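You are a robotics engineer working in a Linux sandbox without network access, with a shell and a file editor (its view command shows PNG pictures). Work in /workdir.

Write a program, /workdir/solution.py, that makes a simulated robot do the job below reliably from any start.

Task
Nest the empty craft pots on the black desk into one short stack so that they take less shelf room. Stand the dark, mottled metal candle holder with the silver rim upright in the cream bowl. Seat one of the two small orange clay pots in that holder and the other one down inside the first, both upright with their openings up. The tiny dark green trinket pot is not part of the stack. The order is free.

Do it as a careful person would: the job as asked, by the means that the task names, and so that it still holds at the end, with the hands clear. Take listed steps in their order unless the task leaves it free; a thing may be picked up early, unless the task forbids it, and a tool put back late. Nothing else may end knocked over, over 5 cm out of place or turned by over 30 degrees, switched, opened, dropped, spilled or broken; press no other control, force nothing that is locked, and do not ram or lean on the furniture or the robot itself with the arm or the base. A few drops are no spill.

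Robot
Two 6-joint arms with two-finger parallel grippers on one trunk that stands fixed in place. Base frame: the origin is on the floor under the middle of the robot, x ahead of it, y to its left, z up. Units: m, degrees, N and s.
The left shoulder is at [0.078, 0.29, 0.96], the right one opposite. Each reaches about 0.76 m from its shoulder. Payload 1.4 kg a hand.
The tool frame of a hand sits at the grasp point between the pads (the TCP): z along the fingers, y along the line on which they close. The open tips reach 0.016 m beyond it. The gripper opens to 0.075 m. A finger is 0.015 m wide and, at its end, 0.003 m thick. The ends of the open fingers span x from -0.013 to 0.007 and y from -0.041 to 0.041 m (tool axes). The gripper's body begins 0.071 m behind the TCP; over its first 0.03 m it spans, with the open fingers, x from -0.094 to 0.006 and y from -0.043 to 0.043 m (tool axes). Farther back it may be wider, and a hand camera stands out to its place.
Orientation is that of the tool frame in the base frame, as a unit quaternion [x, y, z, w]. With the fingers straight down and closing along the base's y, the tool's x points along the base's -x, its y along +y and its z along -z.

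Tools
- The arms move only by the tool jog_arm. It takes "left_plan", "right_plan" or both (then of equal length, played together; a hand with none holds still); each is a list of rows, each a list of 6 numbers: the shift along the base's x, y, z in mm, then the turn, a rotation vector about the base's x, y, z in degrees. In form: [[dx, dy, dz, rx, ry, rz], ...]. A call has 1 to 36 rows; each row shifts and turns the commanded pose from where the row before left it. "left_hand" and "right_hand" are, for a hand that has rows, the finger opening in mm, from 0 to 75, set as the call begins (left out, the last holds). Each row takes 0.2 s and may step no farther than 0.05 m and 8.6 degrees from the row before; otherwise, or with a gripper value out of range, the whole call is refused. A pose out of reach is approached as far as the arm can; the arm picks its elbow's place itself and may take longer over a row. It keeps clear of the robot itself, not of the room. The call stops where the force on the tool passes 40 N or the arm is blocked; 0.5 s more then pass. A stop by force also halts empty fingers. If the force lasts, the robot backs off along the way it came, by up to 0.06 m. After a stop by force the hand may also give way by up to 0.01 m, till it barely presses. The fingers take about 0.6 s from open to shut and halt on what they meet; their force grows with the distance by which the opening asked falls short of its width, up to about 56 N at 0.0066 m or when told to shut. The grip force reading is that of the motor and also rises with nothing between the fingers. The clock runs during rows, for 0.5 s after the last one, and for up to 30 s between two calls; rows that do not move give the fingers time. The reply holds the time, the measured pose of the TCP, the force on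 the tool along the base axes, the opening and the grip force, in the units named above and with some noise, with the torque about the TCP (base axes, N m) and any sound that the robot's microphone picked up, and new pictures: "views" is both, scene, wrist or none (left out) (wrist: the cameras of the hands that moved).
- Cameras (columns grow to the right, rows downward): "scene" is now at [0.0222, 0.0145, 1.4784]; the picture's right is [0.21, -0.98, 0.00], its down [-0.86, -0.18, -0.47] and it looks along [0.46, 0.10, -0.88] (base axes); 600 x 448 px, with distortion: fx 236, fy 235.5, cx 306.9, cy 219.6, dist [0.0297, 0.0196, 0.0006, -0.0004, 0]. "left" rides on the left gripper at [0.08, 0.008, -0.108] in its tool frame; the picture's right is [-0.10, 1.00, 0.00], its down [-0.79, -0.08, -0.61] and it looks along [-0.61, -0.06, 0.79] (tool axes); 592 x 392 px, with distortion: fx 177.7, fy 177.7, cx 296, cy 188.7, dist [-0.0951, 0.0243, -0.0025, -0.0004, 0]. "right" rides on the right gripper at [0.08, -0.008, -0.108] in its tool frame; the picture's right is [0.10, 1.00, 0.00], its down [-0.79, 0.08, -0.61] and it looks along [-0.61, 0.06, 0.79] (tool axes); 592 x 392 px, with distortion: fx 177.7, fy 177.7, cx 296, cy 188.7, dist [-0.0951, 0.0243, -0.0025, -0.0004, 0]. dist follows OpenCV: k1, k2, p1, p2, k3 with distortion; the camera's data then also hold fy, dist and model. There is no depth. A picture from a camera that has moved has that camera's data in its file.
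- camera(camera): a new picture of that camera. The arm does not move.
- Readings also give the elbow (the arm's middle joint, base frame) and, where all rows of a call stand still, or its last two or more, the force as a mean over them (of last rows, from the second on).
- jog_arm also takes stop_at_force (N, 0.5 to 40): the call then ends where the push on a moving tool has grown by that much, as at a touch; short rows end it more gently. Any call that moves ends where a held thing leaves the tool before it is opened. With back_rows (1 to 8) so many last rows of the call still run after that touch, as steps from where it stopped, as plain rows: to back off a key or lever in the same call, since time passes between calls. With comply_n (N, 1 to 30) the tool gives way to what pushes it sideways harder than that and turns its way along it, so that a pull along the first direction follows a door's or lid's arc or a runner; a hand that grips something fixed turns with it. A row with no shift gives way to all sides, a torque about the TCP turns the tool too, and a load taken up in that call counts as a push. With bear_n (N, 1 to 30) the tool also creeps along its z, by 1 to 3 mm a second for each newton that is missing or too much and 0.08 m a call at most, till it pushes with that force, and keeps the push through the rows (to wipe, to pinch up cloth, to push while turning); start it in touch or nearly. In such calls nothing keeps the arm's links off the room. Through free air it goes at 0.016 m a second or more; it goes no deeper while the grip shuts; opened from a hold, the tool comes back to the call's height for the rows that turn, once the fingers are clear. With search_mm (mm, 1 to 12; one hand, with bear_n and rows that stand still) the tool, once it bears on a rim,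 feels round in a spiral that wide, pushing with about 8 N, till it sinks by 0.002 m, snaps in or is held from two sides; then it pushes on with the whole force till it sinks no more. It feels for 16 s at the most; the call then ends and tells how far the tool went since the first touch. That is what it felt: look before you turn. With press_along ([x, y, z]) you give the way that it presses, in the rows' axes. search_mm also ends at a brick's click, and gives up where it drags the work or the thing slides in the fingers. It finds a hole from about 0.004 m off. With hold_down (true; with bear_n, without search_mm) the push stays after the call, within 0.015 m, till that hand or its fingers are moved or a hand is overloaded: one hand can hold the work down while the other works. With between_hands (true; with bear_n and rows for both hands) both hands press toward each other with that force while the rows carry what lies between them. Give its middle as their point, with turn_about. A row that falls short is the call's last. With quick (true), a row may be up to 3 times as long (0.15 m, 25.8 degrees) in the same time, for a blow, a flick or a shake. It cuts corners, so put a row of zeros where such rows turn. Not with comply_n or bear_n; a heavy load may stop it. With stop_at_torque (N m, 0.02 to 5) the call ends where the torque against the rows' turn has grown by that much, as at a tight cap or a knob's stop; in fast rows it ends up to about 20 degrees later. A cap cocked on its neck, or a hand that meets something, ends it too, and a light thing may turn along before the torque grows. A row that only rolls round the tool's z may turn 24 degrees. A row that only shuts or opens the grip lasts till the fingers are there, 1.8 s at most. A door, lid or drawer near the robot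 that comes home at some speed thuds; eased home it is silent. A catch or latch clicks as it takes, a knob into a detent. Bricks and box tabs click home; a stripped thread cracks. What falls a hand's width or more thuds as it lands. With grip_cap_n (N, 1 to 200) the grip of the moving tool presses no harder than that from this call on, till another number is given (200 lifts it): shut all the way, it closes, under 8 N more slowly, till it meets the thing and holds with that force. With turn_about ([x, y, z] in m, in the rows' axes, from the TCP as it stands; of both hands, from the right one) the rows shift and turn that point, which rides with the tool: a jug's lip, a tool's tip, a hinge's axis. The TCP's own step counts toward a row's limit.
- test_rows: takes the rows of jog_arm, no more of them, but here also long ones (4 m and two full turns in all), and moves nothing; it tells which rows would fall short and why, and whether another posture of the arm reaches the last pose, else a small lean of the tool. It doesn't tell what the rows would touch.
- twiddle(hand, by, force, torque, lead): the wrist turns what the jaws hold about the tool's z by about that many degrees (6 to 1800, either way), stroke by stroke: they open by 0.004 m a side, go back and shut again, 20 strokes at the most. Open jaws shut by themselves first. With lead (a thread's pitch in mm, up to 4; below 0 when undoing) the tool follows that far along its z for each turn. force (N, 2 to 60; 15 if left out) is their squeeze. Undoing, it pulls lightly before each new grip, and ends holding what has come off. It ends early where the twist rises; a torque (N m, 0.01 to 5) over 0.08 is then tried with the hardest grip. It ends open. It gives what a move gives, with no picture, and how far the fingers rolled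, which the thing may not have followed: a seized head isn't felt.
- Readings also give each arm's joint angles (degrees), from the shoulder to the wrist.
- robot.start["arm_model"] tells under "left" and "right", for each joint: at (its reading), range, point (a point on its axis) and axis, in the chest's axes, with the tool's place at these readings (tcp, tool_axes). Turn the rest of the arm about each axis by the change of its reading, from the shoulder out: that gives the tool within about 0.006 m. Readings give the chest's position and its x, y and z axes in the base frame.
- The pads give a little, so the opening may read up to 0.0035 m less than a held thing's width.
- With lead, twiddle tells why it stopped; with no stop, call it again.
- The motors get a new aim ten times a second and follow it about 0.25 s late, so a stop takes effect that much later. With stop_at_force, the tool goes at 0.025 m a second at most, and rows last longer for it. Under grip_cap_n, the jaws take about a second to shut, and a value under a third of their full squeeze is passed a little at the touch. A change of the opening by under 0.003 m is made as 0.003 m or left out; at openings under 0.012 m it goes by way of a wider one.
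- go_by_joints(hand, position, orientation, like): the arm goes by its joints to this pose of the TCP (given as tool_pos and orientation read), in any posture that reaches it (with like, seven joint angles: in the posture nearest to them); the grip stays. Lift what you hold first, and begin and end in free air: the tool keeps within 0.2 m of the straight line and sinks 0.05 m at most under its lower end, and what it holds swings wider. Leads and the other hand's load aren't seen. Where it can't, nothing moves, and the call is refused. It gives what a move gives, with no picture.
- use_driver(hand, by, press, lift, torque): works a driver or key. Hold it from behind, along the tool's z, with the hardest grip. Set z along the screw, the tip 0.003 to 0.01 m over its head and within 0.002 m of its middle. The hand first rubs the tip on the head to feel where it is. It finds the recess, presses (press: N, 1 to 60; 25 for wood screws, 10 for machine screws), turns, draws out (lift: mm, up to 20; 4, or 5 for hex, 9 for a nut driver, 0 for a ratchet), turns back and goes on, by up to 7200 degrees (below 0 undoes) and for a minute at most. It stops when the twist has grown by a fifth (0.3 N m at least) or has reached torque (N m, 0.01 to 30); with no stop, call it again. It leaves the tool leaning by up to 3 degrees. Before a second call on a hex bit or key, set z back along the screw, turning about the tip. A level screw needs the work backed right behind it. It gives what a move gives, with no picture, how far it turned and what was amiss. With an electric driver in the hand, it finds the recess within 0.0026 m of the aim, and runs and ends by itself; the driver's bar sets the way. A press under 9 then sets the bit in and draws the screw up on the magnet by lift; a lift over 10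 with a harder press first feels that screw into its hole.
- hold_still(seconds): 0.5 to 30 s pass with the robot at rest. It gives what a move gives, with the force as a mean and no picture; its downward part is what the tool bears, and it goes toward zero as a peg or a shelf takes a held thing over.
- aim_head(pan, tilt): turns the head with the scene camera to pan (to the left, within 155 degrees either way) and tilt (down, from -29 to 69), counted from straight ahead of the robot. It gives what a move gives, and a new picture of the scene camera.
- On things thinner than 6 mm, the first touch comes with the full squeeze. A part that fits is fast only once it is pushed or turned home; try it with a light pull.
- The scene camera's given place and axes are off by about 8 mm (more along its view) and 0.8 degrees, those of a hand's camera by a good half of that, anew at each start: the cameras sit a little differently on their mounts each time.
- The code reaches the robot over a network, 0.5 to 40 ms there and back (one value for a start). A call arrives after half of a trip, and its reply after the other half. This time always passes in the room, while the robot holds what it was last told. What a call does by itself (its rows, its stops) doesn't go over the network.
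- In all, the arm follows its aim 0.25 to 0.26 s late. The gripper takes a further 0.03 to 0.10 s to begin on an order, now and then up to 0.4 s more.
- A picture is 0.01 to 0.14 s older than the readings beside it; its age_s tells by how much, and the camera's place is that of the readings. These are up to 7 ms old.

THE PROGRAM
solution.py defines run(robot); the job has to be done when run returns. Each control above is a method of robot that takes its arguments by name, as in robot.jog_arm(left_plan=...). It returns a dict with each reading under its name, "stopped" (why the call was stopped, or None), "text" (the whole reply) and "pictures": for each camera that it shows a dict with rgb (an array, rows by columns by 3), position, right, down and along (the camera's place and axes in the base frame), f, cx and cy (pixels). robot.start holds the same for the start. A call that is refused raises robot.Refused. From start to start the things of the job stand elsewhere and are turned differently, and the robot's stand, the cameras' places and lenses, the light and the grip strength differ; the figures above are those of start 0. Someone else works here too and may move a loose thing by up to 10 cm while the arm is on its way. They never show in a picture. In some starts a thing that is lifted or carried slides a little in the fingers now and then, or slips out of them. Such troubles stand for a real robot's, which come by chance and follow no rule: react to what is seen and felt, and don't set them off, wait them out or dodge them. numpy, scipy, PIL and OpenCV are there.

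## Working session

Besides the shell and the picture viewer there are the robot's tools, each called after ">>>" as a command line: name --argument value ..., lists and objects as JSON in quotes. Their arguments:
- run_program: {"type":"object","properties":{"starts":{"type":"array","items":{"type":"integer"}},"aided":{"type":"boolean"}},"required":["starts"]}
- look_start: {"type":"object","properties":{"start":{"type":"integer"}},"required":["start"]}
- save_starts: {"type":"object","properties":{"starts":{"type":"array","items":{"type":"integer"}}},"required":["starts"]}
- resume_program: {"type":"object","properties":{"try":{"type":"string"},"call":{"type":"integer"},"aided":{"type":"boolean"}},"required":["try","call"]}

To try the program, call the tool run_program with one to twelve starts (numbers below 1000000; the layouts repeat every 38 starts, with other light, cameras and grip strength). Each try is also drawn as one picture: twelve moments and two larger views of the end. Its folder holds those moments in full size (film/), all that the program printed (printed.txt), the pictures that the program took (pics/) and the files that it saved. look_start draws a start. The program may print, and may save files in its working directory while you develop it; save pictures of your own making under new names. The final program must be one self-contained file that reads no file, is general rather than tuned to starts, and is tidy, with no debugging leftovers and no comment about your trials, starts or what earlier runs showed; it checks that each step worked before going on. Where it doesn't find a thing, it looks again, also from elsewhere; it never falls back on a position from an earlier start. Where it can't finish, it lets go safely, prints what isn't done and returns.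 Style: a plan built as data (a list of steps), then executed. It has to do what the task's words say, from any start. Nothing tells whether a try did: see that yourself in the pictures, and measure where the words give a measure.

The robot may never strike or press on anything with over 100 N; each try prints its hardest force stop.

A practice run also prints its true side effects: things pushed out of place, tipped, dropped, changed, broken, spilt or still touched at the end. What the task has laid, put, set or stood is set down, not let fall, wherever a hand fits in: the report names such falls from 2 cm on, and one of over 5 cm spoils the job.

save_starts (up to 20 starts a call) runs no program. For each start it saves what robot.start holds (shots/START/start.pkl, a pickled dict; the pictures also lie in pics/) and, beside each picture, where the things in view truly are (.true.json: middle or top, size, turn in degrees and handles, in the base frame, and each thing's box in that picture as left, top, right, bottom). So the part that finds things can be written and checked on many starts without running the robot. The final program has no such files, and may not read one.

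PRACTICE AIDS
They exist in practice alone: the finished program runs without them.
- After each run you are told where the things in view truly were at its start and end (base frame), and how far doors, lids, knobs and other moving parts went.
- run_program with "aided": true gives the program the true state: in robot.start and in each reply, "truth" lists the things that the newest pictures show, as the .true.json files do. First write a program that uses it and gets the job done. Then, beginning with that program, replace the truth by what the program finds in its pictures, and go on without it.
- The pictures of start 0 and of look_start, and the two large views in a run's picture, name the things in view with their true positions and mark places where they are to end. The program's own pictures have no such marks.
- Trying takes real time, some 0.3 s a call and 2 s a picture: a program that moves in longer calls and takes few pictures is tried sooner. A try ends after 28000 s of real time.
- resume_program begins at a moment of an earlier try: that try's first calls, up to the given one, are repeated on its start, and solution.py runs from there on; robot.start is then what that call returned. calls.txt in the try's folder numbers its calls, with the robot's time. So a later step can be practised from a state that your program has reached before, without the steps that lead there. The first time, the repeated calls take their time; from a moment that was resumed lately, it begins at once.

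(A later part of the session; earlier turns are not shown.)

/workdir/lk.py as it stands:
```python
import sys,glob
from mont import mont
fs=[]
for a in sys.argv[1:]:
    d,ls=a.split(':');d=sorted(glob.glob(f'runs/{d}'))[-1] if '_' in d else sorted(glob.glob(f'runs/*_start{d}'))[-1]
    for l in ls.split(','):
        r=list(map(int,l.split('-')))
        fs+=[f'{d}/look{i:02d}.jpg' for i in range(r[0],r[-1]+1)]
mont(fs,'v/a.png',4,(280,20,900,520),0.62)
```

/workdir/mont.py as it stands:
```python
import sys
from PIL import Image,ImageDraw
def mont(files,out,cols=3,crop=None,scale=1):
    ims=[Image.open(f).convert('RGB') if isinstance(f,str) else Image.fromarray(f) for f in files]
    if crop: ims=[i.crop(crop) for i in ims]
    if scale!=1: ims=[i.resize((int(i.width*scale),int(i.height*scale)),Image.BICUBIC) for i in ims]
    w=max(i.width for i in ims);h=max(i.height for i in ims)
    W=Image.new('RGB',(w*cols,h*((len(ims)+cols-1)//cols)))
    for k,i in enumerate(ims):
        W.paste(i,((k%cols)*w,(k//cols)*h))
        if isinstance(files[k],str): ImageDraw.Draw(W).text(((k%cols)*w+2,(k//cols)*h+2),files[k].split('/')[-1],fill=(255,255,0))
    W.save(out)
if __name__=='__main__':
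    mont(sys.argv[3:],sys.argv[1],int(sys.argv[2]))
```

```bash
cd /workdir && for s in 30 6; do echo "=== $s"; cat runs/009_start$s/notes.txt | cut -c1-250; done
```

```text
=== 30
calibrate left 0.94 [-2.3 -2.5 -1.8]
calibrate right 0.55 [-2.3 -3.3  1.8]
map [('bowl', [545, -30, 740], None), ('holder', [435, -250, 740], None), ('pot', [385, 5, 740], None), ('pot', [685, 105, 740], None)]
plan 1s: pot>holder r12; pot>pot l47; holder>bowl r22
== pot into the holder right [-3. 23. 50.]
L00 c17 r z=0.884 o=19.6 miss=[-1  1 -3] sh=[31 -5  1] tw=[-1.7 -0.8 -2.9] | pot q0.96 [394  11   0] 0d e[27 -4  0] 0d n3
L01 c20 r z=0.833 o=19.6 miss=[0 0 1] sh=[25  0  1] tw=[ 0.5 -0.6 -2.2] | pot q0.98 [390  14   0] 0d e[23 -1  0] 0d n2
L02 c24 r z=0.790 o=19.6 miss=[1 0 0] sh=[24  1  1] tw=[ 1.  -0.4 -2.3] | pot q0.89 [390  14   0] 0d e[23 -1  0] 0d n2
L03 c29 r z=0.869 o=8.1 miss=[0 0 2] sh=[23  0  1] tw=[ 0.7 -0.4 -2.9] | pot* q1.00 [386  16  78] 6d e[23 -1  0] 5d n3
L04 c31 r z=0.876 o=8.1 miss=[-1 -4 -3] sh=[22 -1  4] tw=[ 0.2 -0.7 -3.3] | holder q0.83 [ 434 -248    0] 0d e[22 -3  0] 0d | pot* q0.92 [ 433 -248   89] 3d e[22 -2  3] 1d n4
L05 c34 r z=0.862 o=8.1 miss=[-1  0 -2] sh=[22 -2  4] tw=[ 0.1 -0.6 -3. ] | holder q0.85 [ 434 -247    0] 0d e[22 -2  0] 0d | pot* q0.84 [ 435 -250   75] 1d e[21 -1  2] 3d n4
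L06 c43 r z=0.805 o=8.1 miss=[1 0 0] sh=[23 -1  3] tw=[-0.1 -0.5 -3. ] | holder q0.91 [ 435 -245    0] 0d e[23  0  0] 0d | pot* q0.84 [ 435 -247   22] 4d e[21  0  5] 2d n3
L07 c47 r z=0.791 o=8.1 miss=[ 2  1 -5] sh=[23  0  3] tw=[-0.1 -0.4 -3. ] | holder q0.88 [ 435 -244    0] 0d e[23  1  0] 0d | pot* q0.67 [ 454 -256   11] 13d e[35 -5  6] 3d n3
L08 c51 r z=0.862 o=17.9 miss=[0 0 0] sh=[22 -2  4] tw=[ 0.1 -0.6 -3. ] | holder q0.89 [ 437 -239    0] 0d e[23 -3  0] 0d | pot q0.54 [ 445 -240    4] 0d e[26  1  0] 0d n4
== pot into the pot left [-4.  0. 43.]
L09 c55 l z=0.880 o=74.8 miss=[ 0  0 -5] sh=[ 9 -2  2] tw=[ 1.  -0.2 -1.2] | pot q1.00 [677 106   0] 0d e[10 -5  0] 0d n1
L10 c58 l z=0.829 o=74.8 miss=[0 0 0] sh=[ 9 -2  2] tw=[ 0.8  0.4 -1.1] | pot q0.97 [677 106   0] 0d e[10 -5  0] 0d n1
L11 c66 l z=0.784 o=74.8 miss=[-1  1  0] sh=[ 9 -2  4] tw=[ 1.   0.1 -1.6] | pot q0.95 [678 106   0] 0d e[11 -5  0] 0d n1
L12 c72 l z=0.864 o=52.1 miss=[0 1 0] sh=[ 9 -2  4] tw=[ 1.   0.1 -1.6] | pot* q0.95 [677 106  84] 1d e[10 -5  1] 0d n1
L13 c74 l z=0.874 o=52.1 miss=[ -5  -2 -17] sh=[14 -1 -2] tw=[ 0.4  0.6 -1.5] | holder q0.99 [ 429 -241    0] 0d e[15 -5  0] 0d | pot q0.54 [ 435 -250    4] 0d e[16 -9  0] 0d | pot* q1.00 [ 459 -239   94] 1d e[16 -6  0] 2d n3
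L14 c81 l z=0.855 o=52.1 miss=[ 0  2 -1] sh=[14 -1 -2] tw=[ 1.1 -0.1 -1. ] | holder q0.97 [ 430 -241    0] 0d e[16 -5  0] 0d | pot q0.54 [ 438 -251    3] 0d e[ 19 -11   0] 0d | pot* q0.81 [ 435 -253   74] 1d e[16 -6  0] 1d n3
L15 c89 l z=0.830 o=52.1 miss=[-2  3 -4] sh=[13 -1 -1] tw=[ 0.6 -1.  -1.5] | holder q0.96 [ 430 -240    0] 0d e[16 -4  0] 0d | pot q0.00 [ 439 -251    3] 0d e[19 -8 -1] 3d | pot* q0.85 [ 441 -255   50] 2d e[17 -4  1] 2d n2
L16 c93 l z=0.829 o=52.1 miss=[ -6   9 -19] sh=[12  0 -2] tw=[ 0.9 -2.2 -1.1] | holder q0.69 [ 435 -245    0] 0d e[16 -4 -1] 2d | pot q0.00 [ 443 -255    3] 0d e[21 -7 -3] 6d | pot* q0.83 [ 445 -261   49] 5d e[16 -4 -1] 3d n2
Setback: the pot does not go down
L17 c98 l z=0.861 o=52.1 miss=[0 0 0] sh=[12 -1 -2] tw=[ 0.9 -1.2 -1. ] | pot* q0.81 [ 438 -251   80] 0d e[18 -5  1] 1d n2
L18 c100 l z=0.871 o=52.1 miss=[ 0  3 -9] sh=[12 -1 -2] tw=[ 0.9 -1.2 -1. ] | pot* q0.96 [580 176  91] 1d e[18 -2 -6] 2d n1
L19 c104 l z=0.796 o=52.1 miss=[1 0 1] sh=[12 -1 -2] tw=[ 0.9 -1.2 -1. ] | pot* q1.00 [579 180  15] 0d e[18 -3 -7] 1d n1
L20 c110 l z=0.761 o=52.1 miss=[0 0 7] sh=[ 12  -6 -15] tw=[ 1.3 -1.4 -1.8] | pot* q1.00 [580 175 -20] 2d e[ 18  -8 -20] 1d n2
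map [('bowl', [545, -30, 740], None), ('holder', [435, -250, 740], None), ('pot', [443, -260, 743], 'holder'), ('pot', [580, 170, 740], None)]
plan 0s: holder>[ 38 -10] r12; pot>pot l17; holder>bowl r22
== holder to a handier place right [-2. 39. 57.]
L21 c119 r z=0.893 o=14.0 miss=[ 0  0 -6] sh=[20 -5  4] tw=[ 0.3 -0.8 -3. ] | holder q0.86 [ 439 -245    0] 0d e[20 -5  0] 0d | pot q0.71 [ 442 -244    4] 1d e[26 -7  0] 0d n4
L22 c122 r z=0.841 o=14.0 miss=[0 0 1] sh=[20 -6  4] tw=[-0.1 -0.5 -3. ] | holder q0.83 [ 439 -246    0] 0d e[20 -6  0] 0d | pot q0.59 [ 440 -245    4] 1d e[23 -8  0] 0d n4
L23 c127 r z=0.800 o=14.0 miss=[-3 -1 -3] sh=[20 -6  3] tw=[-0.5 -0.3 -3.1] | holder q0.72 [ 439 -246    0] 0d e[20 -7  0] 0d | pot q0.66 [ 441 -245    3] 1d e[24 -8  0] 0d n4
L24 c136 r z=0.860 o=2.8 miss=[3 1 6] sh=[20 -6  3] tw=[-0.4 -0.2 -3.1] | holder* q0.62 [ 430 -248   60] 6d e[21 -8 -1] 8d n3
L25 c138 r z=0.866 o=2.5 miss=[0 5 2] sh=[20 -6  3] tw=[-0.4 -0.2 -3.1] | holder* q0.55 [ 379 -105   65] 1d e[20 -6  0] 5d n1
L26 c141 r z=0.817 o=2.5 miss=[0 2 0] sh=[20 -6  3] tw=[-0.4 -0.2 -3.1] | holder* q0.70 [382 -98  16] 3d e[24 -2 -2] 4d n1
L27 c145 r z=0.801 o=2.5 miss=[-1 -2 -1] sh=[20 -6  3] tw=[-0.4 -0.2 -3.1] | holder* q0.74 [ 380 -101   -1] 3d e[24 -4 -3] 3d n1
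L28 c149 r z=0.875 o=12.6 miss=[0 0 0] sh=[22 -6  3] tw=[-0.4 -0.8 -3.1] | holder q0.83 [ 378 -103    0] 0d e[21 -7  0] 0d | pot q0.52 [ 380 -104    4] 0d e[25 -7  0] 0d n3
== pot into the pot left [-2.  0. 45.]
L29 c153 l z=0.901 o=75.0 miss=[ -3  -1 -13] sh=[19 -6 -2] tw=[ 2.  -0.5 -2.1] | pot q1.00 [579 174   0] 0d e[17 -9  0] 0d n2
L30 c156 l z=0.830 o=75.0 miss=[0 0 0] sh=[18 -7 -1] tw=[ 1.7 -0.6 -2.1] | pot q1.00 [580 174   0] 0d e[18 -9  0] 0d n2
L31 c164 l z=0.787 o=75.0 miss=[0 1 0] sh=[18 -7  2] tw=[ 1.2 -0.8 -1.9] | pot q0.96 [581 175   0] 0d e[19 -8  0] 0d n2
L32 c170 l z=0.861 o=52.1 miss=[2 0 6] sh=[18 -6  3] tw=[ 1.3 -0.5 -1.8] | pot* q1.00 [578 175  77] 1d e[19 -7  2] 1d n2
L33 c172 l z=0.862 o=52.1 miss=[-1 -3  1] sh=[18 -6 -1] tw=[ 1.  -0.  -1.7] | holder q0.80 [ 376 -103    0] 0d e[19 -7  0] 0d | pot q0.00 [ 378 -104    4] 0d e[23 -7  0] 0d | pot* q0.88 [380 -99  77] 4d e[19 -7  0] 1d n3
L34 c174 l z=0.858 o=52.1 miss=[ 0 -2  1] sh=[18 -7 -1] tw=[ 0.9 -0.  -1.7] | holder q0.78 [ 377 -103    0] 0d e[20 -7  0] 0d | pot q0.52 [ 376 -106    4] 0d e[21 -9  0] 0d | pot* q0.88 [376 -99  75] 3d e[17 -4  2] 3d n4
L35 c181 l z=0.834 o=52.1 miss=[-4  5 -5] sh=[17 -6  0] tw=[ 0.9 -0.3 -1.3] | holder q0.73 [ 376 -101    0] 0d e[19 -5  0] 0d | pot q0.00 [ 374 -105    4] 0d e[19 -7 -1] 4d | pot* q0.95 [ 381 -112   52] 5d e[17 -2  1] 7d n3
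L36 c185 l z=0.834 o=52.1 miss=[ -4   7 -21] sh=[18 -5  0] tw=[ 1.1 -0.3 -1.4] | holder q0.74 [ 375 -102    0] 0d e[18 -6  0] 0d | pot q0.52 [ 380 -112    4] 0d e[ 24 -12  -2] 7d | pot* q0.95 [ 380 -114   51] 4d e[16 -1  2] 7d n4
Setback: the pot does not go down
L37 c189 l z=0.862 o=52.1 miss=[ 2 -3  2] sh=[17 -5 -1] tw=[ 1.2 -0.1 -1.2] | pot* q0.95 [ 372 -101   80] 3d e[16 -2  3] 4d n3
L38 c191 l z=0.870 o=52.1 miss=[ 4  4 -1] sh=[18 -7  5] tw=[ 1.2 -0.5 -1.5] | pot* q1.00 [582 173  86] 5d e[19 -6  3] 7d n2
L39 c196 l z=0.798 o=52.1 miss=[-1 -1  3] sh=[18 -6  5] tw=[ 0.9 -0.5 -1.4] | pot* q0.97 [581 182  14] 0d e[19 -6  3] 3d n2
L40 c200 l z=0.787 o=52.1 miss=[-2 -1 -3] sh=[18 -5  5] tw=[ 0.8 -0.6 -1.4] | pot* q0.89 [582 181   3] 0d e[19 -6  3] 2d n2
map [('bowl', [545, -30, 740], None), ('holder', [375, -105, 740], None), ('pot', [380, -115, 744], 'holder'), ('pot', [580, 175, 740], None)]
plan 0s: pot>pot l17; holder>bowl r22
== pot into the pot left [-2.  0. 45.]
L41 c209 l z=0.884 o=75.0 miss=[ -2   0 -12] sh=[18 -4  3] tw=[ 1.4 -0.6 -2. ] | pot q0.94 [583 180   0] 0d e[19 -6  1] 0d n2
L42 c212 l z=0.827 o=75.0 miss=[0 0 1] sh=[18 -5  1] tw=[ 1.5 -0.6 -2. ] | pot q1.00 [583 180   0] 0d e[19 -6  1] 0d n2
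L43 c221 l z=0.785 o=75.0 miss=[0 0 1] sh=[18 -5  2] tw=[ 1.1 -0.6 -1.9] | pot q0.98 [583 180   0] 0d e[19 -6  1] 0d n1
L44 c226 l z=0.861 o=52.1 miss=[2 0 6] sh=[18 -4  3] tw=[ 1.1 -0.5 -1.9] | pot* q1.00 [581 181  78] 1d e[19 -5  1] 0d n2
L45 c228 l z=0.855 o=52.1 miss=[-1 -1  2] sh=[19 -5 -4] tw=[ 0.6 -0.2 -1.6] | holder q0.73 [ 377 -101    0] 0d e[20 -5  0] 0d | pot q0.50 [371 -97   3] 0d e[22 -6  0] 0d | pot* q0.90 [ 381 -111   73] 2d e[18 -1 -2] 0d n4
L46 c231 l z=0.856 o=52.1 miss=[ 0 -1  1] sh=[18 -5 -3] tw=[ 0.8 -0.  -1.5] | holder q0.80 [ 376 -101    0] 0d e[19 -5  0] 0d | pot q0.00 [370 -97   3] 0d e[21 -6  0] 0d | pot* q0.91 [370 -97  74] 0d e[17 -2  0] 2d n3
L47 c239 l z=0.833 o=52.1 miss=[-2  3 -4] sh=[18 -5 -1] tw=[ 0.8 -0.2 -1.7] | holder q0.80 [ 376 -101    0] 0d e[19 -5  0] 0d | pot q0.00 [371 -97   3] 0d e[21 -4 -1] 4d | pot* q0.94 [ 373 -101   51] 1d e[18 -2  2] 1d n3
L48 c243 l z=0.813 o=52.1 miss=[ 1 -1 -2] sh=[18 -5 -1] tw=[ 0.9 -0.2 -1.9] | holder q0.82 [ 377 -102    0] 0d e[20 -6  0] 0d | pot q0.00 [371 -98   3] 0d e[20 -4  0] 0d | pot* q1.00 [369 -96  31] 0d e[19 -1  2] 2d n3
L49 c247 l z=0.879 o=62.2 miss=[ 2 -2  5] sh=[18 -6 -4] tw=[ 0.6  0.  -1.7] | holder q0.80 [ 372 -101    0] 0d e[19 -4  0] 0d | pot q0.00 [ 368 -100    3] 0d e[21 -5  0] 0d | pot q0.81 [ 368 -100   31] 3d e[19 -6  1] 1d n3
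== holder into the bowl right [-3. 39. 56.]
L50 c251 r z=0.891 o=12.6 miss=[ 1  1 -5] sh=[23 -6  3] tw=[-0.4 -0.8 -3.2] | holder q0.82 [ 374 -103    0] 0d e[21 -6  0] 0d | pot q0.00 [ 372 -102    3] 0d e[24 -7  0] 0d | pot q0.89 [ 372 -102   31] 0d e[24 -7  1] 1d n3
L51 c254 r z=0.842 o=12.6 miss=[1 0 0] sh=[23 -4  3] tw=[-0.4 -0.8 -3.2] | holder q0.79 [ 376 -103    0] 0d e[23 -6  0] 0d | pot q0.00 [ 373 -100    3] 0d e[26 -5  0] 0d | pot q0.72 [ 373 -100   31] 3d e[25 -6  0] 1d n3
L52 c260 r z=0.798 o=12.3 miss=[-1 -2 -1] sh=[22 -5  4] tw=[-0.3 -1.2 -3.3] | holder q0.72 [ 377 -103    0] 0d e[24 -6  0] 0d | pot q0.00 [ 377 -103    3] 0d e[26 -5  0] 0d | pot q0.74 [ 377 -103   29] 1d e[27 -4 -1] 2d n2
L53 c269 r z=0.858 o=2.8 miss=[0 3 2] sh=[22 -5  4] tw=[-0.3 -1.2 -3.3] | holder* q0.88 [ 375 -107   61] 3d e[24 -4  1] 3d n1
L54 c271 r z=0.862 o=2.5 miss=[-2 -2 -3] sh=[21 -5  1] tw=[-0.1 -0.7 -3.4] | bowl q1.00 [547 -32   0] 0d e[22 -6 -1] 0d | holder* q0.89 [546 -31  64] 1d e[24 -7 -2] 1d n2
L55 c277 r z=0.854 o=2.5 miss=[-1  0 -1] sh=[21 -5  1] tw=[-0.1 -0.6 -3.5] | bowl q1.00 [547 -32   0] 0d e[22 -6 -1] 0d | holder* q0.89 [548 -32  56] 0d e[24 -5 -1] 1d n2
L56 c282 r z=0.823 o=2.5 miss=[0 0 0] sh=[22 -5  1] tw=[-0.1 -0.5 -3.5] | bowl q1.00 [546 -31   0] 0d e[21 -5 -1] 0d | holder* q0.92 [547 -32  25] 0d e[24 -4 -1] 1d n2
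L57 c287 r z=0.805 o=2.5 miss=[-3 -1  2] sh=[22 -5  1] tw=[ 0.1 -0.6 -3.4] | bowl q0.99 [546 -30   0] 0d e[21 -4 -1] 0d | holder* q0.89 [550 -30   7] 1d e[24 -4 -2] 1d n2
L58 c291 r z=0.882 o=12.3 miss=[-2  0 -1] sh=[22 -5  0] tw=[ 0.2 -0.5 -3.1] | bowl q1.00 [545 -31   0] 0d e[20 -5 -1] 0d | holder q0.98 [545 -33   9] 2d e[20 -6  0] 1d | pot q0.00 [545 -37  12] 2d e[19 -6  0] 1d | pot q0.81 [545 -37  40] 2d e[19 -5  
map [('bowl', [545, -30, 740], None), ('holder', [544, -33, 749], 'bowl'), ('pot', [544, -36, 752], 'holder'), ('pot', [544, -36, 780], 'pot'), ('trinket', [815, 0, 740], None)]
plan 0s: 
Done
=== 6
calibrate left 0.92 [-3.8 -0.8  0.8]
calibrate right 0.80 [ 3.3 -0.2 -1.2]
map [('bowl', [525, 115, 740], None), ('holder', [580, -205, 740], None), ('pot', [380, 200, 740], None), ('pot', [330, 80, 740], None)]
plan 1s: pot>holder r17; pot>pot r32; holder>bowl r37
== pot into the holder right [-3. 23. 49.]
L00 c17 r z=0.871 o=20.4 miss=[ 0  1 -2] sh=[ 13  -3 -10] tw=[1.4 4.1 0.3] | pot q0.98 [332  80   0] 0d e[ 6 10  0] 0d n2
L01 c20 r z=0.833 o=20.4 miss=[0 0 1] sh=[ 13  -3 -10] tw=[1.6 4.5 0.6] | pot q0.94 [330  82   0] 0d e[ 4 12  0] 0d n2
L02 c25 r z=0.791 o=20.4 miss=[1 0 1] sh=[13 -4 -8] tw=[1.4 4.7 0.5] | pot q0.92 [330  82   0] 0d e[ 4 12  0] 0d n2
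L03 c33 r z=0.867 o=1.6 miss=[ 0 -1  1] sh=[13 -4 -8] tw=[1.  4.6 0.5] | pot* q1.00 [321  88  79] 10d e[ 2 10  3] 11d n2
L04 c35 r z=0.883 o=1.6 miss=[  2  -6 -10] sh=[12 -3 -2] tw=[-0.9  5.5  1. ] | holder q0.81 [ 582 -207    0] 0d e[11  0  0] 0d | pot* q0.87 [ 578 -199   95] 2d e[9 0 2] 3d n2
L05 c38 r z=0.861 o=1.6 miss=[ 1 -1  0] sh=[11 -3 -3] tw=[-1.   5.8  1.6] | holder q0.89 [ 583 -207    0] 0d e[12  0  0] 0d | pot* q0.93 [ 580 -208   74] 0d e[8 0 4] 4d n2
L06 c48 r z=0.803 o=1.6 miss=[1 0 2] sh=[11 -3 -4] tw=[-0.6  5.   1.4] | holder q0.89 [ 584 -206    0] 0d e[13  1  0] 0d | pot* q0.72 [ 585 -210   20] 4d e[8 0 4] 4d n2
L07 c52 r z=0.790 o=1.6 miss=[-3  2 -4] sh=[11 -4 -4] tw=[-0.1  4.8  1.6] | holder q0.85 [ 583 -205    0] 0d e[12  2  0] 0d | pot* q0.76 [ 589 -209    7] 3d e[8 4 3] 1d n2
L08 c56 r z=0.863 o=11.6 miss=[0 2 2] sh=[11 -4 -4] tw=[-0.5  5.2  1.8] | holder q0.91 [ 583 -203    0] 0d e[12  3  0] 0d | pot q0.54 [ 594 -208    4] 0d e[15  4  0] 0d n2
== pot into the pot right [-3.  0. 44.]
L09 c58 r z=0.867 o=74.8 miss=[-4  0 -6] sh=[ 14  -7 -16] tw=[ 1.1  4.8 -0.4] | pot q0.96 [381 201   0] 0d e[4 7 0] 0d n2
L10 c61 r z=0.830 o=74.8 miss=[-1  0 -1] sh=[ 14  -7 -16] tw=[ 1.1  4.7 -0.6] | pot q0.96 [381 201   0] 0d e[4 7 0] 0d n2
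L11 c67 r z=0.783 o=74.8 miss=[1 0 2] sh=[ 13  -7 -14] tw=[ 0.9  4.6 -0.6] | pot q1.00 [381 202   0] 0d e[4 8 0] 0d n1
L12 c75 r z=0.859 o=48.0 miss=[-2  0  0] sh=[ 12  -7 -14] tw=[ 0.6  4.8 -0.2] | pot* q0.95 [383 204  82] 0d e[3 7 1] 0d n2
L13 c77 r z=0.867 o=47.6 miss=[ 0 -4 -2] sh=[12 -5 -8] tw=[-0.9  5.6  0.4] | holder q0.89 [ 584 -208    0] 0d e[13 -2  0] 0d | pot* q0.84 [ 596 -200   88] 2d e[14 -3  0] 1d | pot q0.62 [ 595 -212    4] 0d e[16  0  0] 0d n3
L14 c82 r z=0.854 o=47.6 miss=[-2  1  0] sh=[12 -5 -8] tw=[-0.8  5.4  0.5] | holder q0.91 [ 585 -208    0] 0d e[14 -2  0] 0d | pot* q0.87 [ 596 -213   75] 0d e[13 -3 -1] 2d | pot q0.57 [ 594 -212    4] 0d e[15  0  0] 0d n3
L15 c92 r z=0.825 o=47.6 miss=[1 0 0] sh=[11 -5 -7] tw=[-0.5  4.8  0.6] | holder q0.87 [ 586 -208    0] 0d e[15 -2  0] 0d | pot* q1.00 [ 582 -214   49] 2d e[ 3 -5  3] 2d | pot q0.64 [ 595 -210    4] 0d e[16  2  0] 0d n3
L16 c96 r z=0.808 o=47.2 miss=[ 1  0 -3] sh=[11 -5 -7] tw=[-0.5  4.8  0.6] | holder q0.00 [ 586 -208    0] 0d e[ 5 -3  0] 0d | pot* q1.00 [ 595 -210   32] 1d e[ 3 -4  2] 2d | pot q0.00 [ 595 -210    4] 0d e[ 3 -2 -1] 1d n1
L17 c97 r z=0.808 o=47.2 miss=[ 1  0 -3] sh=[ 9 -5 -7] tw=[-0.4  4.6  0.4] | holder q0.85 [ 594 -206    0] 0d e[13 -1  0] 0d | pot* q1.00 [ 593 -211   32] 1d e[ 1 -4  2] 2d | pot q0.00 [ 604 -208    4] 0d e[12  0 -1] 1d n2
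L18 c101 r z=0.880 o=57.2 miss=[1 1 2] sh=[10 -5 -9] tw=[-0.6  4.4  0.5] | holder q0.83 [ 593 -208    0] 0d e[10  0  0] 0d | pot q0.86 [ 602 -207   31] 2d e[9 2 0] 1d | pot q0.00 [ 602 -207    4] 0d e[9 2 0] 0d n2
== holder into the bowl right [-4. 39. 55.]
L19 c103 r z=0.886 o=15.2 miss=[-1  2 -1] sh=[ 10  -5 -10] tw=[-0.4  4.6  0.3] | holder q0.87 [ 593 -207    0] 0d e[10  1  0] 0d | pot q0.97 [ 598 -206   32] 3d e[4 2 1] 1d | pot q0.00 [ 598 -206    4] 0d e[5 3 0] 0d n2
L20 c109 r z=0.842 o=15.2 miss=[ 0  0 -1] sh=[ 9 -5 -8] tw=[-0.   3.9 -0.1] | holder q0.90 [ 594 -207    0] 0d e[11  1  0] 0d | pot q0.94 [ 601 -207   31] 2d e[7 2 0] 1d | pot q0.00 [ 601 -207    4] 0d e[8 2 0] 0d n2
L21 c114 r z=0.795 o=15.2 miss=[0 0 0] sh=[ 9 -5 -9] tw=[ 0.1  3.  -0.4] | holder q0.89 [ 595 -209    0] 0d e[12 -1  0] 0d | pot q0.82 [ 606 -209   30] 1d e[12 -1  1] 1d | pot q0.00 [ 606 -209    4] 0d e[13  0  0] 0d n2
L22 c122 r z=0.863 o=6.8 miss=[-2  0 -3] sh=[ 9 -5 -9] tw=[ 0.1  3.  -0.4] | holder* q0.98 [ 600 -209   65] 0d e[14 -2  1] 0d n1
L23 c124 r z=0.864 o=6.4 miss=[-7  5 -9] sh=[  9  -6 -14] tw=[-0.3  4.4 -1.1] | bowl q1.00 [523 118   0] 0d e[ 3  9 -1] 0d | holder* q0.91 [531 111  66] 0d e[ 7 10 -1] 1d n2
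L24 c132 r z=0.848 o=6.4 miss=[2 1 4] sh=[  9  -6 -14] tw=[-0.1  4.4 -0.9] | bowl q0.97 [523 118   0] 0d e[ 3  9 -1] 0d | holder* q0.97 [521 117  51] 1d e[ 7 10 -1] 1d n2
L25 c139 r z=0.823 o=6.4 miss=[-1 -1 -1] sh=[  9  -5 -15] tw=[ 0.   4.4 -1.1] | bowl q0.89 [524 117   0] 0d e[ 4  8 -1] 0d | holder* q0.88 [525 119  26] 1d e[ 7  9 -1] 2d n2
L26 c143 r z=0.806 o=6.4 miss=[-1 -1  0] sh=[  9  -5 -15] tw=[ 0.1  4.4 -1.2] | bowl q0.84 [524 117   0] 0d e[ 4  8 -1] 0d | holder* q0.97 [526 119   8] 1d e[ 7  8 -2] 2d n2
L27 c147 r z=0.879 o=16.8 miss=[-1 -1  1] sh=[  9  -5 -16] tw=[-0.1  4.3 -1. ] | bowl q0.96 [524 118   0] 0d e[ 4  9 -1] 0d | holder q0.99 [522 117   8] 1d e[ 3  8 -1] 2d | pot q0.93 [528 120  40] 4d e[-1  7  2] 2d | pot q0.00 [528 120  12] 1d e[ 1  
Setback: the bowl is nowhere to be seen
Setback: the bowl is nowhere to be seen
Setback: the bowl is nowhere to be seen
```

```bash
cd /workdir && for s in 11 33; do echo "=== $s"; cat runs/009_start$s/notes.txt | cut -c1-250; done
```

```text
=== 11
calibrate left 0.95 [-1.2  2.5 -1.2]
calibrate right 0.97 [ 1.  -1.2 -4. ]
map [('bowl', [555, 195, 740], None), ('holder', [725, -5, 740], None), ('pot', [405, 345, 740], None), ('pot', [540, -15, 740], None), ('trinket', [470, 480, 740], None), ('trinket', [690, -285, 740], None), ('trinket', [885, -600, 740], None)]
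plan 1s: holder>[46  8] l47N; pot>holder l12; pot>pot l27; holder>bowl l12
== holder to a handier place left [-41.  -1.  47.]
L00 c17 l z=0.888 o=60.0 miss=[ 0 -1 -7] sh=[-1  3  3] tw=[-0.6  0.6 -0.7] | holder q0.89 [726  -8   0] 0d e[2 0 0] 0d n1
L01 c22 l z=0.830 o=60.0 miss=[0 0 0] sh=[-1  3  2] tw=[-0.5  0.4 -0.4] | holder q0.94 [726  -8   0] 0d e[2 0 0] 0d n1
L02 c32 l z=0.788 o=60.0 miss=[-1  0 -2] sh=[-1  2  1] tw=[-0.2  0.3 -0. ] | holder q0.98 [727  -6   0] 0d e[3 2 0] 0d n1
L03 c43 l z=0.818 o=2.8 miss=[ 1 -1  5] sh=[-1  2  1] tw=[-0.2  0.3 -0. ] | holder* q1.00 [750  -8  67] 48d e[0 2 3] 46d n1
L04 c45 l z=0.880 o=2.8 miss=[ -6   0 -13] sh=[0 6 1] tw=[ 0.6 -0.3  0.3] | holder* q0.88 [469  83  87] 2d e[-2  4  2] 1d n3
L05 c49 l z=0.813 o=2.7 miss=[-1  0 -2] sh=[1 6 1] tw=[ 0.4 -0.5  0.1] | holder* q0.83 [467  80  14] 2d e[ 2  4 -2] 1d n2
L06 c53 l z=0.800 o=2.7 miss=[1 0 0] sh=[1 5 1] tw=[ 0.4 -0.6  0. ] | holder* q0.78 [459  80   0] 1d e[ 2  4 -2] 3d n2
L07 c57 l z=0.876 o=12.7 miss=[-1  1  0] sh=[1 4 2] tw=[ 0.2 -1.   0.1] | holder q0.82 [457  79   0] 0d e[1 4 0] 0d n2
== pot into the holder left [-3. 23. 50.]
L08 c59 l z=0.884 o=19.7 miss=[-1  2 -4] sh=[5 6 2] tw=[0.2 0.5 0.5] | pot q0.96 [405 351   0] 0d e[4 7 0] 0d n4
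L09 c62 l z=0.837 o=19.7 miss=[ 0  1 -1] sh=[5 6 3] tw=[0.1 0.4 0.5] | pot q0.96 [406 351   0] 0d e[5 7 0] 0d n3
L10 c69 l z=0.791 o=19.7 miss=[-1  0  0] sh=[4 6 5] tw=[-0.3  0.5  0.7] | pot q0.98 [407 350   0] 0d e[6 6 0] 0d n2
L11 c74 l z=0.870 o=4.4 miss=[-1 -1  0] sh=[4 6 4] tw=[0.2 0.7 0.5] | pot* q0.89 [411 358  80] 7d e[7 7 0] 7d n3
L12 c76 l z=0.874 o=4.2 miss=[-2 -4 -6] sh=[1 7 3] tw=[-0.3  0.8 -0.1] | holder q0.74 [458  79   0] 0d e[2 4 0] 0d | pot* q0.97 [457  81  88] 2d e[1 5 2] 2d n3
L13 c79 l z=0.860 o=4.2 miss=[0 0 1] sh=[1 7 2] tw=[-0.2  0.8 -0.3] | holder q0.73 [458  79   0] 0d e[2 4 0] 0d | pot* q0.91 [457  76  73] 0d e[2 6 1] 4d n3
L14 c86 l z=0.804 o=4.2 miss=[0 0 1] sh=[1 6 1] tw=[-1.1  0.7 -0.6] | holder q0.82 [459  78   0] 0d e[3 3 0] 0d | pot* q0.73 [458  74  20] 5d e[1 4 2] 5d n3
L15 c90 l z=0.789 o=4.2 miss=[ 3  1 -3] sh=[1 6 1] tw=[-0.9  0.7 -0.5] | holder q0.77 [459  80   0] 0d e[3 5 0] 0d | pot* q0.77 [455  79  21] 8d e[-1  7 17] 2d n2
Setback: the pot does not go down
L16 c93 l z=0.846 o=4.2 miss=[1 0 3] sh=[1 5 1] tw=[-0.7  0.7 -0.2] | pot* q0.84 [457  75  60] 3d e[3 6 0] 1d n3
L17 c95 l z=0.872 o=4.2 miss=[-2  1 -4] sh=[-2 11  0] tw=[ 0.3 -1.6  0.2] | pot* q0.91 [384 258  84] 5d e[ 2 10 -3] 2d n2
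L18 c98 l z=0.805 o=4.1 miss=[-1  0 -1] sh=[ 0 11 -1] tw=[ 0.3 -1.6  0. ] | pot* q0.86 [383 257  16] 0d e[ 3  8 -4] 3d n2
L19 c104 l z=0.784 o=4.1 miss=[0 0 4] sh=[ 0 10 -2] tw=[ 0.4 -1.6  0. ] | pot* q0.94 [381 256  -5] 0d e[ 3  8 -5] 3d n2
map [('bowl', [555, 195, 740], None), ('holder', [845, -565, 740], None), ('pot', [380, 250, 740], None), ('pot', [540, -15, 740], None), ('trinket', [500, 65, 740], None), ('trinket', [470, 480, 740], None), ('trinket', [690, -285, 740], None)]
Setback: no arm can get at everything
map [('bowl', [555, 195, 740], None), ('holder', [845, -565, 740], None), ('pot', [380, 250, 740], None), ('pot', [540, -15, 740], None), ('trinket', [500, 65, 740], None), ('trinket', [470, 480, 740], None), ('trinket', [690, -285, 740], None)]
Setback: no arm can get at everything
map [('bowl', [555, 195, 740], None), ('holder', [845, -565, 740], None), ('pot', [380, 250, 740], None), ('pot', [540, -15, 740], None), ('trinket', [500, 65, 740], None), ('trinket', [470, 480, 740], None), ('trinket', [690, -285, 740], None)]
Setback: no arm can get at everything
=== 33
calibrate left 0.96 [ 2.3  2.  -1. ]
calibrate right 0.61 [-1.  -0.8 -3.3]
map [('bowl', [745, 35, 740], None), ('holder', [525, -190, 740], None), ('pot', [450, -15, 740], None), ('pot', [485, 195, 740], None), ('trinket', [765, 265, 740], None)]
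plan 2s: pot>holder r12; pot>pot r47; bowl>[72  5] l42N; holder>bowl l57
== pot into the holder right [-3. 23. 50.]
L00 c17 r z=0.879 o=20.1 miss=[-1 -2 -3] sh=[-10  -6  -3] tw=[ 6.6  0.4 -0.5] | pot q0.94 [452  -8   0] 0d e[-1  1  0] 0d n3
L01 c21 r z=0.834 o=20.1 miss=[0 0 0] sh=[-9 -7 -3] tw=[ 6.   0.4 -0.2] | pot q0.91 [450  -8   0] 0d e[-3  1  0] 0d n2
L02 c26 r z=0.785 o=20.1 miss=[0 1 5] sh=[-8 -8 -2] tw=[ 5.2  0.8 -0.1] | pot q0.86 [445  -4   0] 0d e[-9  5  0] 0d n1
L03 c30 r z=0.833 o=20.1 miss=[-1  0 -1] sh=[-8 -7 -4] tw=[4.4 1.6 0.2] | pot q0.85 [447  -5   0] 0d e[-6  4  0] 0d n1
L04 c35 r z=0.791 o=20.1 miss=[ 0  0 -1] sh=[-7 -7 -3] tw=[3.8 2.3 0.5] | pot q0.95 [443  -5   0] 0d e[-10   4   0] 0d n1
L05 c42 r z=0.875 o=1.5 miss=[-3 -1 -1] sh=[ -5 -10  -3] tw=[2.4 4.  1.7] | pot* q1.00 [441   0  79] 11d e[-9  1  2] 12d n3
L06 c44 r z=0.876 o=1.5 miss=[-1 -5 -2] sh=[-7 -7 -4] tw=[ 0.7  4.9 -0.1] | holder q0.81 [ 518 -187    0] 0d e[-7 -4  0] 0d | pot* q0.97 [ 524 -181   83] 4d e[-7 -3 -2] 2d n3
L07 c52 r z=0.869 o=1.5 miss=[-1  1 -2] sh=[-6 -6 -5] tw=[ 1.1  5.1 -0.3] | holder q0.83 [ 518 -186    0] 0d e[-7 -3  0] 0d | pot* q0.90 [ 521 -190   76] 1d e[-6 -3 -1] 5d n3
L08 c59 r z=0.814 o=1.5 miss=[ 0 -1  1] sh=[-6 -7 -3] tw=[ 0.8  4.8 -0.2] | holder q0.84 [ 519 -186    0] 0d e[-6 -3  0] 0d | pot* q0.75 [ 519 -189   23] 3d e[-7 -3  1] 5d n2
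L09 c63 r z=0.795 o=1.5 miss=[ 0  0 -2] sh=[-5 -7 -3] tw=[ 0.9  4.2 -0.2] | holder q0.80 [ 518 -184    0] 0d e[-7 -1  0] 0d | pot* q0.68 [ 520 -189    5] 0d e[-8 -2  1] 3d n2
L10 c67 r z=0.869 o=11.7 miss=[0 1 2] sh=[-6 -7 -3] tw=[ 0.2  4.4 -0.2] | holder q0.87 [ 519 -183    0] 0d e[-6  0  0] 0d | pot q0.53 [ 525 -187    4] 0d e[-4  0  0] 0d n2
== pot into the pot right [-4.  0. 43.]
L11 c69 r z=0.875 o=75.0 miss=[ -4   1 -15] sh=[ -1  -9 -16] tw=[ 1.2  5.  -1.6] | pot q0.96 [477 197   0] 0d e[-8  0  0] 0d n1
L12 c73 r z=0.829 o=75.0 miss=[ 1 -1  0] sh=[ -1 -10 -15] tw=[ 0.8  5.  -1.4] | pot q0.90 [477 198   0] 0d e[-8  1  0] 0d n1
L13 c79 r z=0.779 o=75.0 miss=[1 1 3] sh=[ -1 -10 -15] tw=[ 0.4  5.2 -1.8] | pot q0.89 [477 199   0] 0d e[-8  2  0] 0d n1
L14 c86 r z=0.868 o=45.9 miss=[-1 -2 -3] sh=[ -1 -10 -15] tw=[ 0.4  5.2 -1.8] | pot* q1.00 [477 201  85] 4d e[-7  0  2] 0d n1
L15 c88 r z=0.877 o=45.9 miss=[ 1 -8 -9] sh=[  1  -7 -12] tw=[ 0.3  4.5 -0.4] | holder q0.96 [ 526 -188    0] 0d e[ 1 -5  0] 0d | pot q0.75 [ 532 -190    4] 0d e[ 3 -3  0] 0d | pot* q1.00 [ 529 -176   93] 1d e[ 3 -5 -1] 2d n4
L16 c94 r z=0.857 o=45.9 miss=[1 1 2] sh=[  2  -7 -12] tw=[ 0.2  4.3 -0.4] | holder q0.92 [ 526 -188    0] 0d e[ 1 -5  0] 0d | pot q0.57 [ 532 -190    4] 0d e[ 3 -2  0] 0d | pot* q0.78 [ 531 -190   73] 0d e[ 3 -4 -2] 2d n4
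L17 c99 r z=0.831 o=45.9 miss=[-1  0  0] sh=[  2  -8 -11] tw=[ 0.4  4.  -0.5] | holder q0.91 [ 526 -187    0] 0d e[ 1 -4  0] 0d | pot q0.00 [ 532 -189    4] 0d e[ 3 -2  0] 0d | pot* q0.72 [ 534 -190   46] 1d e[ 2 -4 -1] 2d n3
L18 c103 r z=0.814 o=45.9 miss=[-2  0  0] sh=[  2  -8 -11] tw=[ 0.5  4.  -0.5] | holder q0.65 [ 526 -187    0] 0d e[ 1 -4  0] 0d | pot q0.00 [ 532 -189    4] 0d e[ 1 -3  0] 0d | pot* q1.00 [ 535 -189   30] 1d e[ 3 -3 -1] 2d n3
L19 c107 r z=0.887 o=56.1 miss=[ 0  0 -1] sh=[  1  -9 -12] tw=[ 0.5  4.3 -0.3] | holder q0.94 [ 526 -189    0] 0d e[ 0 -5  0] 0d | pot q0.00 [ 530 -192    4] 0d e[-3 -4  0] 0d | pot q0.87 [ 530 -192   31] 2d e[-4 -5  1] 2d n3
== bowl to a handier place left [-62.   1.  38.]
L20 c110 l z=0.876 o=39.9 miss=[-1 -1 -7] sh=[-2 -5  0] tw=[2.7 2.  1.8] | bowl q0.94 [745  42   0] 0d e[-5 -5 -1] 0d n1
L21 c113 l z=0.823 o=39.9 miss=[ 1 -1 -1] sh=[-3 -6  0] tw=[2.5 2.1 1.3] | bowl q0.96 [746  44   0] 0d e[-4 -3 -1] 0d n1
L22 c119 l z=0.777 o=39.9 miss=[0 0 1] sh=[-5 -6  0] tw=[2.4 3.  1.4] | bowl q0.94 [749  43   0] 0d e[-1 -4 -1] 0d n1
L23 c128 l z=0.853 o=2.7 miss=[0 0 3] sh=[-5 -6  0] tw=[2.4 3.  1.4] | bowl* q0.64 [757  24  96] 18d e[  4 -11   4] 21d n1
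L24 c130 l z=0.901 o=2.7 miss=[ -4   3 -25] sh=[-5 -6  0] tw=[2.4 3.  1.4] | bowl* q0.60 [722  42 129] 6d e[  9 -13   3] 9d n1
L25 c134 l z=0.793 o=2.7 miss=[1 0 1] sh=[-5 -6  0] tw=[2.4 3.  1.4] | bowl* q0.86 [710  53  20] 7d e[-5 -4 -1] 7d n1
  !! call 135 t=196.2 ['left hand out of reach, approached as far as the arm can: row 5 (row 5: the arm is stretched; short by 0.003 m and 1.0 degrees)']
  !! call 136 t=197.1 ['left hand out of reach, approached as far as the arm can: row 1 (row 1: the arm is stretched; short by 0.004 m and 1.0 degrees)']
  !! call 137 t=197.8 ['left hand out of reach, approached as far as the arm can: row 1 (row 1: the arm is stretched; short by 0.004 m and 1.0 degrees)']
  !! call 138 t=198.7 ['left hand out of reach, approached as far as the arm can: row 2 (row 2: the arm is stretched; short by 0.003 m and 1.0 degrees)']
L26 c139 l z=0.779 o=2.7 miss=[0 0 0] sh=[-5 -6  0] tw=[2.4 3.  1.4] | bowl* q0.77 [712  50   3] 4d e[ 2 -9  0] 4d n1
  !! call 141 t=202.8 ['left hand out of reach, approached as far as the arm can: row 6 (row 6: the arm is stretched; short by 0.008 m and 0.0 degrees)']
L27 c142 l z=0.810 o=12.9 miss=[-1  1  0] sh=[-3 -5  8] tw=[-0.5  0.6  2.1] | bowl q0.85 [710  51   0] 0d e[-5 -4 -1] 0d n1
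== holder into the bowl left [-5. 39. 54.]
L28 c144 l z=0.884 o=12.9 miss=[-5  1  0] sh=[-3 -5  8] tw=[-0.5  0.6  2.1] | holder q0.00 [ 526 -189    0] 0d e[ 0 -5  0] 0d | pot q0.00 [ 530 -192    4] 0d e[-3 -4  0] 0d | pot q0.00 [ 530 -192   31] 2d e[-4 -5  1] 2d n0
L29 c145 l z=0.884 o=12.9 miss=[-5  1  0] sh=[-3 -5  8] tw=[-0.5  0.6  2.1] | holder q0.00 [ 526 -189    0] 0d e[ 0 -5  0] 0d | pot q0.00 [ 530 -192    4] 0d e[-3 -4  0] 0d | pot q0.00 [ 530 -192   31] 2d e[-4 -5  1] 2d n0
Setback: the holder is not where it was
map [('bowl', [715, 45, 740], None), ('holder', [525, -190, 740], None), ('pot', [529, -193, 744], 'holder'), ('pot', [529, -193, 771], 'pot'), ('trinket', [765, 265, 740], None)]
plan 0s: holder>bowl l57
== holder into the bowl left [-5. 39. 54.]
L30 c150 l z=0.891 o=12.9 miss=[ -5   0 -18] sh=[-5  0 -3] tw=[-1.9 -0.5  5.4] | holder q0.61 [ 528 -197    0] 0d e[  2 -13   0] 0d | pot q0.00 [ 534 -200    4] 0d e[  1 -11   0] 0d | pot q0.77 [ 534 -200   32] 4d e[  0 -11   1] 2d n2
L31 c158 l z=0.831 o=12.9 miss=[1 0 2] sh=[-2 -2 -9] tw=[-1.   0.5  3.1] | holder q0.93 [ 524 -193    0] 0d e[-2 -9  0] 0d | pot q0.00 [ 532 -199    4] 0d e[ -1 -11   0] 0d | pot q0.82 [ 532 -199   31] 2d e[ -2 -11   1] 2d n2
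L32 c164 l z=0.818 o=12.9 miss=[ -7   6 -21] sh=[-1 -2 -6] tw=[-0.6  1.2  3.7] | holder q0.72 [ 522 -194    0] 0d e[ -5 -10   0] 0d | pot q0.00 [ 528 -198    4] 0d e[ -6 -11   0] 0d | pot q0.92 [ 528 -198   31] 1d e[ -6 -11   0] 1d n2
L33 c172 l z=0.837 o=12.9 miss=[0 1 0] sh=[-1 -2 -8] tw=[-0.5  0.9  3.3] | holder q0.95 [ 523 -194    0] 0d e[ -4 -10   0] 0d | pot q0.00 [ 530 -201    4] 0d e[ -4 -14   0] 0d | pot q0.85 [ 530 -201   31] 1d e[ -4 -13   1] 1d n2
L34 c178 l z=0.797 o=12.9 miss=[-2  2 -3] sh=[-1 -2 -8] tw=[-0.5  0.9  3.3] | holder q0.00 [ 523 -194    0] 0d e[ -4 -10   0] 0d | pot q0.00 [ 530 -201    4] 0d e[ -2 -12   0] 1d | pot q0.00 [ 530 -201   31] 1d e[ -2 -10   1] 2d n0
L35 c179 l z=0.797 o=12.9 miss=[-2  2 -3] sh=[-1 -2 -8] tw=[-0.5  0.9  3.3] | holder q0.00 [ 523 -194    0] 0d e[ -4 -10   0] 0d | pot q0.00 [ 530 -201    4] 0d e[ -2 -12   0] 1d | pot q0.00 [ 530 -201   31] 1d e[ -2 -10   1] 2d n0
Setback: the holder is not where it was
map [('bowl', [715, 45, 740], None), ('holder', [525, -185, 740], None), ('pot', [532, -192, 744], 'holder'), ('pot', [532, -192, 771], 'pot'), ('trinket', [765, 265, 740], None)]
plan 0s: holder>bowl l57
== holder into the bowl left [-5. 39. 54.]
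L36 c187 l z=0.898 o=12.9 miss=[  0  -3 -14] sh=[ 0 -1 -7] tw=[-0.2  1.4  3.3] | holder q0.95 [ 521 -188    0] 0d e[-4 -9  0] 0d | pot q0.00 [ 527 -196    4] 0d e[ -2 -12   0] 0d | pot q0.88 [ 527 -196   30] 1d e[ -2 -11  -1] 1d n2
L37 c191 l z=0.837 o=12.9 miss=[1 0 1] sh=[ 0 -1 -8] tw=[0.1 0.8 3.3] | holder q0.95 [ 521 -188    0] 0d e[-4 -9  0] 0d | pot q0.00 [ 527 -198    4] 0d e[ -2 -14   0] 0d | pot q0.83 [ 527 -198   31] 1d e[ -2 -13   0] 1d n2
L38 c199 l z=0.798 o=12.9 miss=[-1  1 -3] sh=[ 0 -1 -7] tw=[-0.2  0.9  3.3] | holder q0.61 [ 521 -188    0] 0d e[-4 -9  0] 0d | pot q0.00 [ 527 -199    4] 0d e[ -2 -15   0] 0d | pot q0.00 [ 527 -199   31] 1d e[ -2 -13   0] 1d n1
L39 c209 l z=0.852 o=3.6 miss=[ 5 -4 17] sh=[ 0 -1 -7] tw=[-0.2  0.9  3.3] | holder* q0.75 [ 519 -184   55] 4d e[-3 -9  4] 2d n1
L40 c211 l z=0.878 o=3.6 miss=[ 4  5 -6] sh=[-1 -4 -6] tw=[-0.9  1.9  3.9] | bowl q0.93 [717  51   0] 0d e[ 2 -4 -1] 0d | holder* q0.49 [709  38  80] 3d e[ 2 -5  1] 2d n2
L41 c216 l z=0.853 o=3.6 miss=[-1  0 -1] sh=[-1 -4 -8] tw=[-1.1  1.9  3.8] | bowl q0.92 [716  51   0] 0d e[ 1 -4 -1] 0d | holder* q0.93 [703  35  58] 4d e[-13 -23   3] 2d n2
L42 c228 l z=0.821 o=3.3 miss=[0 2 0] sh=[-2 -6 -8] tw=[-1.1  2.   4.1] | bowl q0.70 [719  57   0] 0d e[-3 -7 -1] 0d | holder* q0.75 [715  48  27] 3d e[-15 -26   2] 2d n2
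L43 c233 l z=0.809 o=3.3 miss=[ 0  7 -4] sh=[-4 -7 -7] tw=[-0.6  2.4  3.8] | bowl q0.92 [724  61   0] 0d e[-2 -6 -1] 0d | holder* q0.72 [717  47  17] 3d e[-16 -24   4] 3d n2
  !! call 235 t=336.8 ['left hand out of reach, approached as far as the arm can: row 10 (row 10: the arm is stretched; short by 0.008 m and 0.0 degrees)']
L44 c236 l z=0.876 o=13.5 miss=[0 0 0] sh=[-5 -8 -8] tw=[-0.7  2.1  4. ] | bowl q0.74 [731  63   0] 0d e[ 4 -7 -1] 0d | holder q0.60 [728  60   8] 2d e[ -1 -15  -1] 8d | pot q0.00 [740  58  12] 2d e[  5 -11  -1] 8d | pot q0.87 [740  58  38] 8d e[  6 
  !! call 238 t=339.4 ['left hand out of reach, approached as far as the arm can: row 1 (row 1: the arm is stretched; short by 0.011 m and 1.0 degrees)']
Setback: the bowl is nowhere to be seen
```

```bash
cd /workdir && python3 lk.py 30:8,13,14,15,16,28,34,35,46,47 6:8,14 33:10,15,16,17
```

```text
(no output)
```

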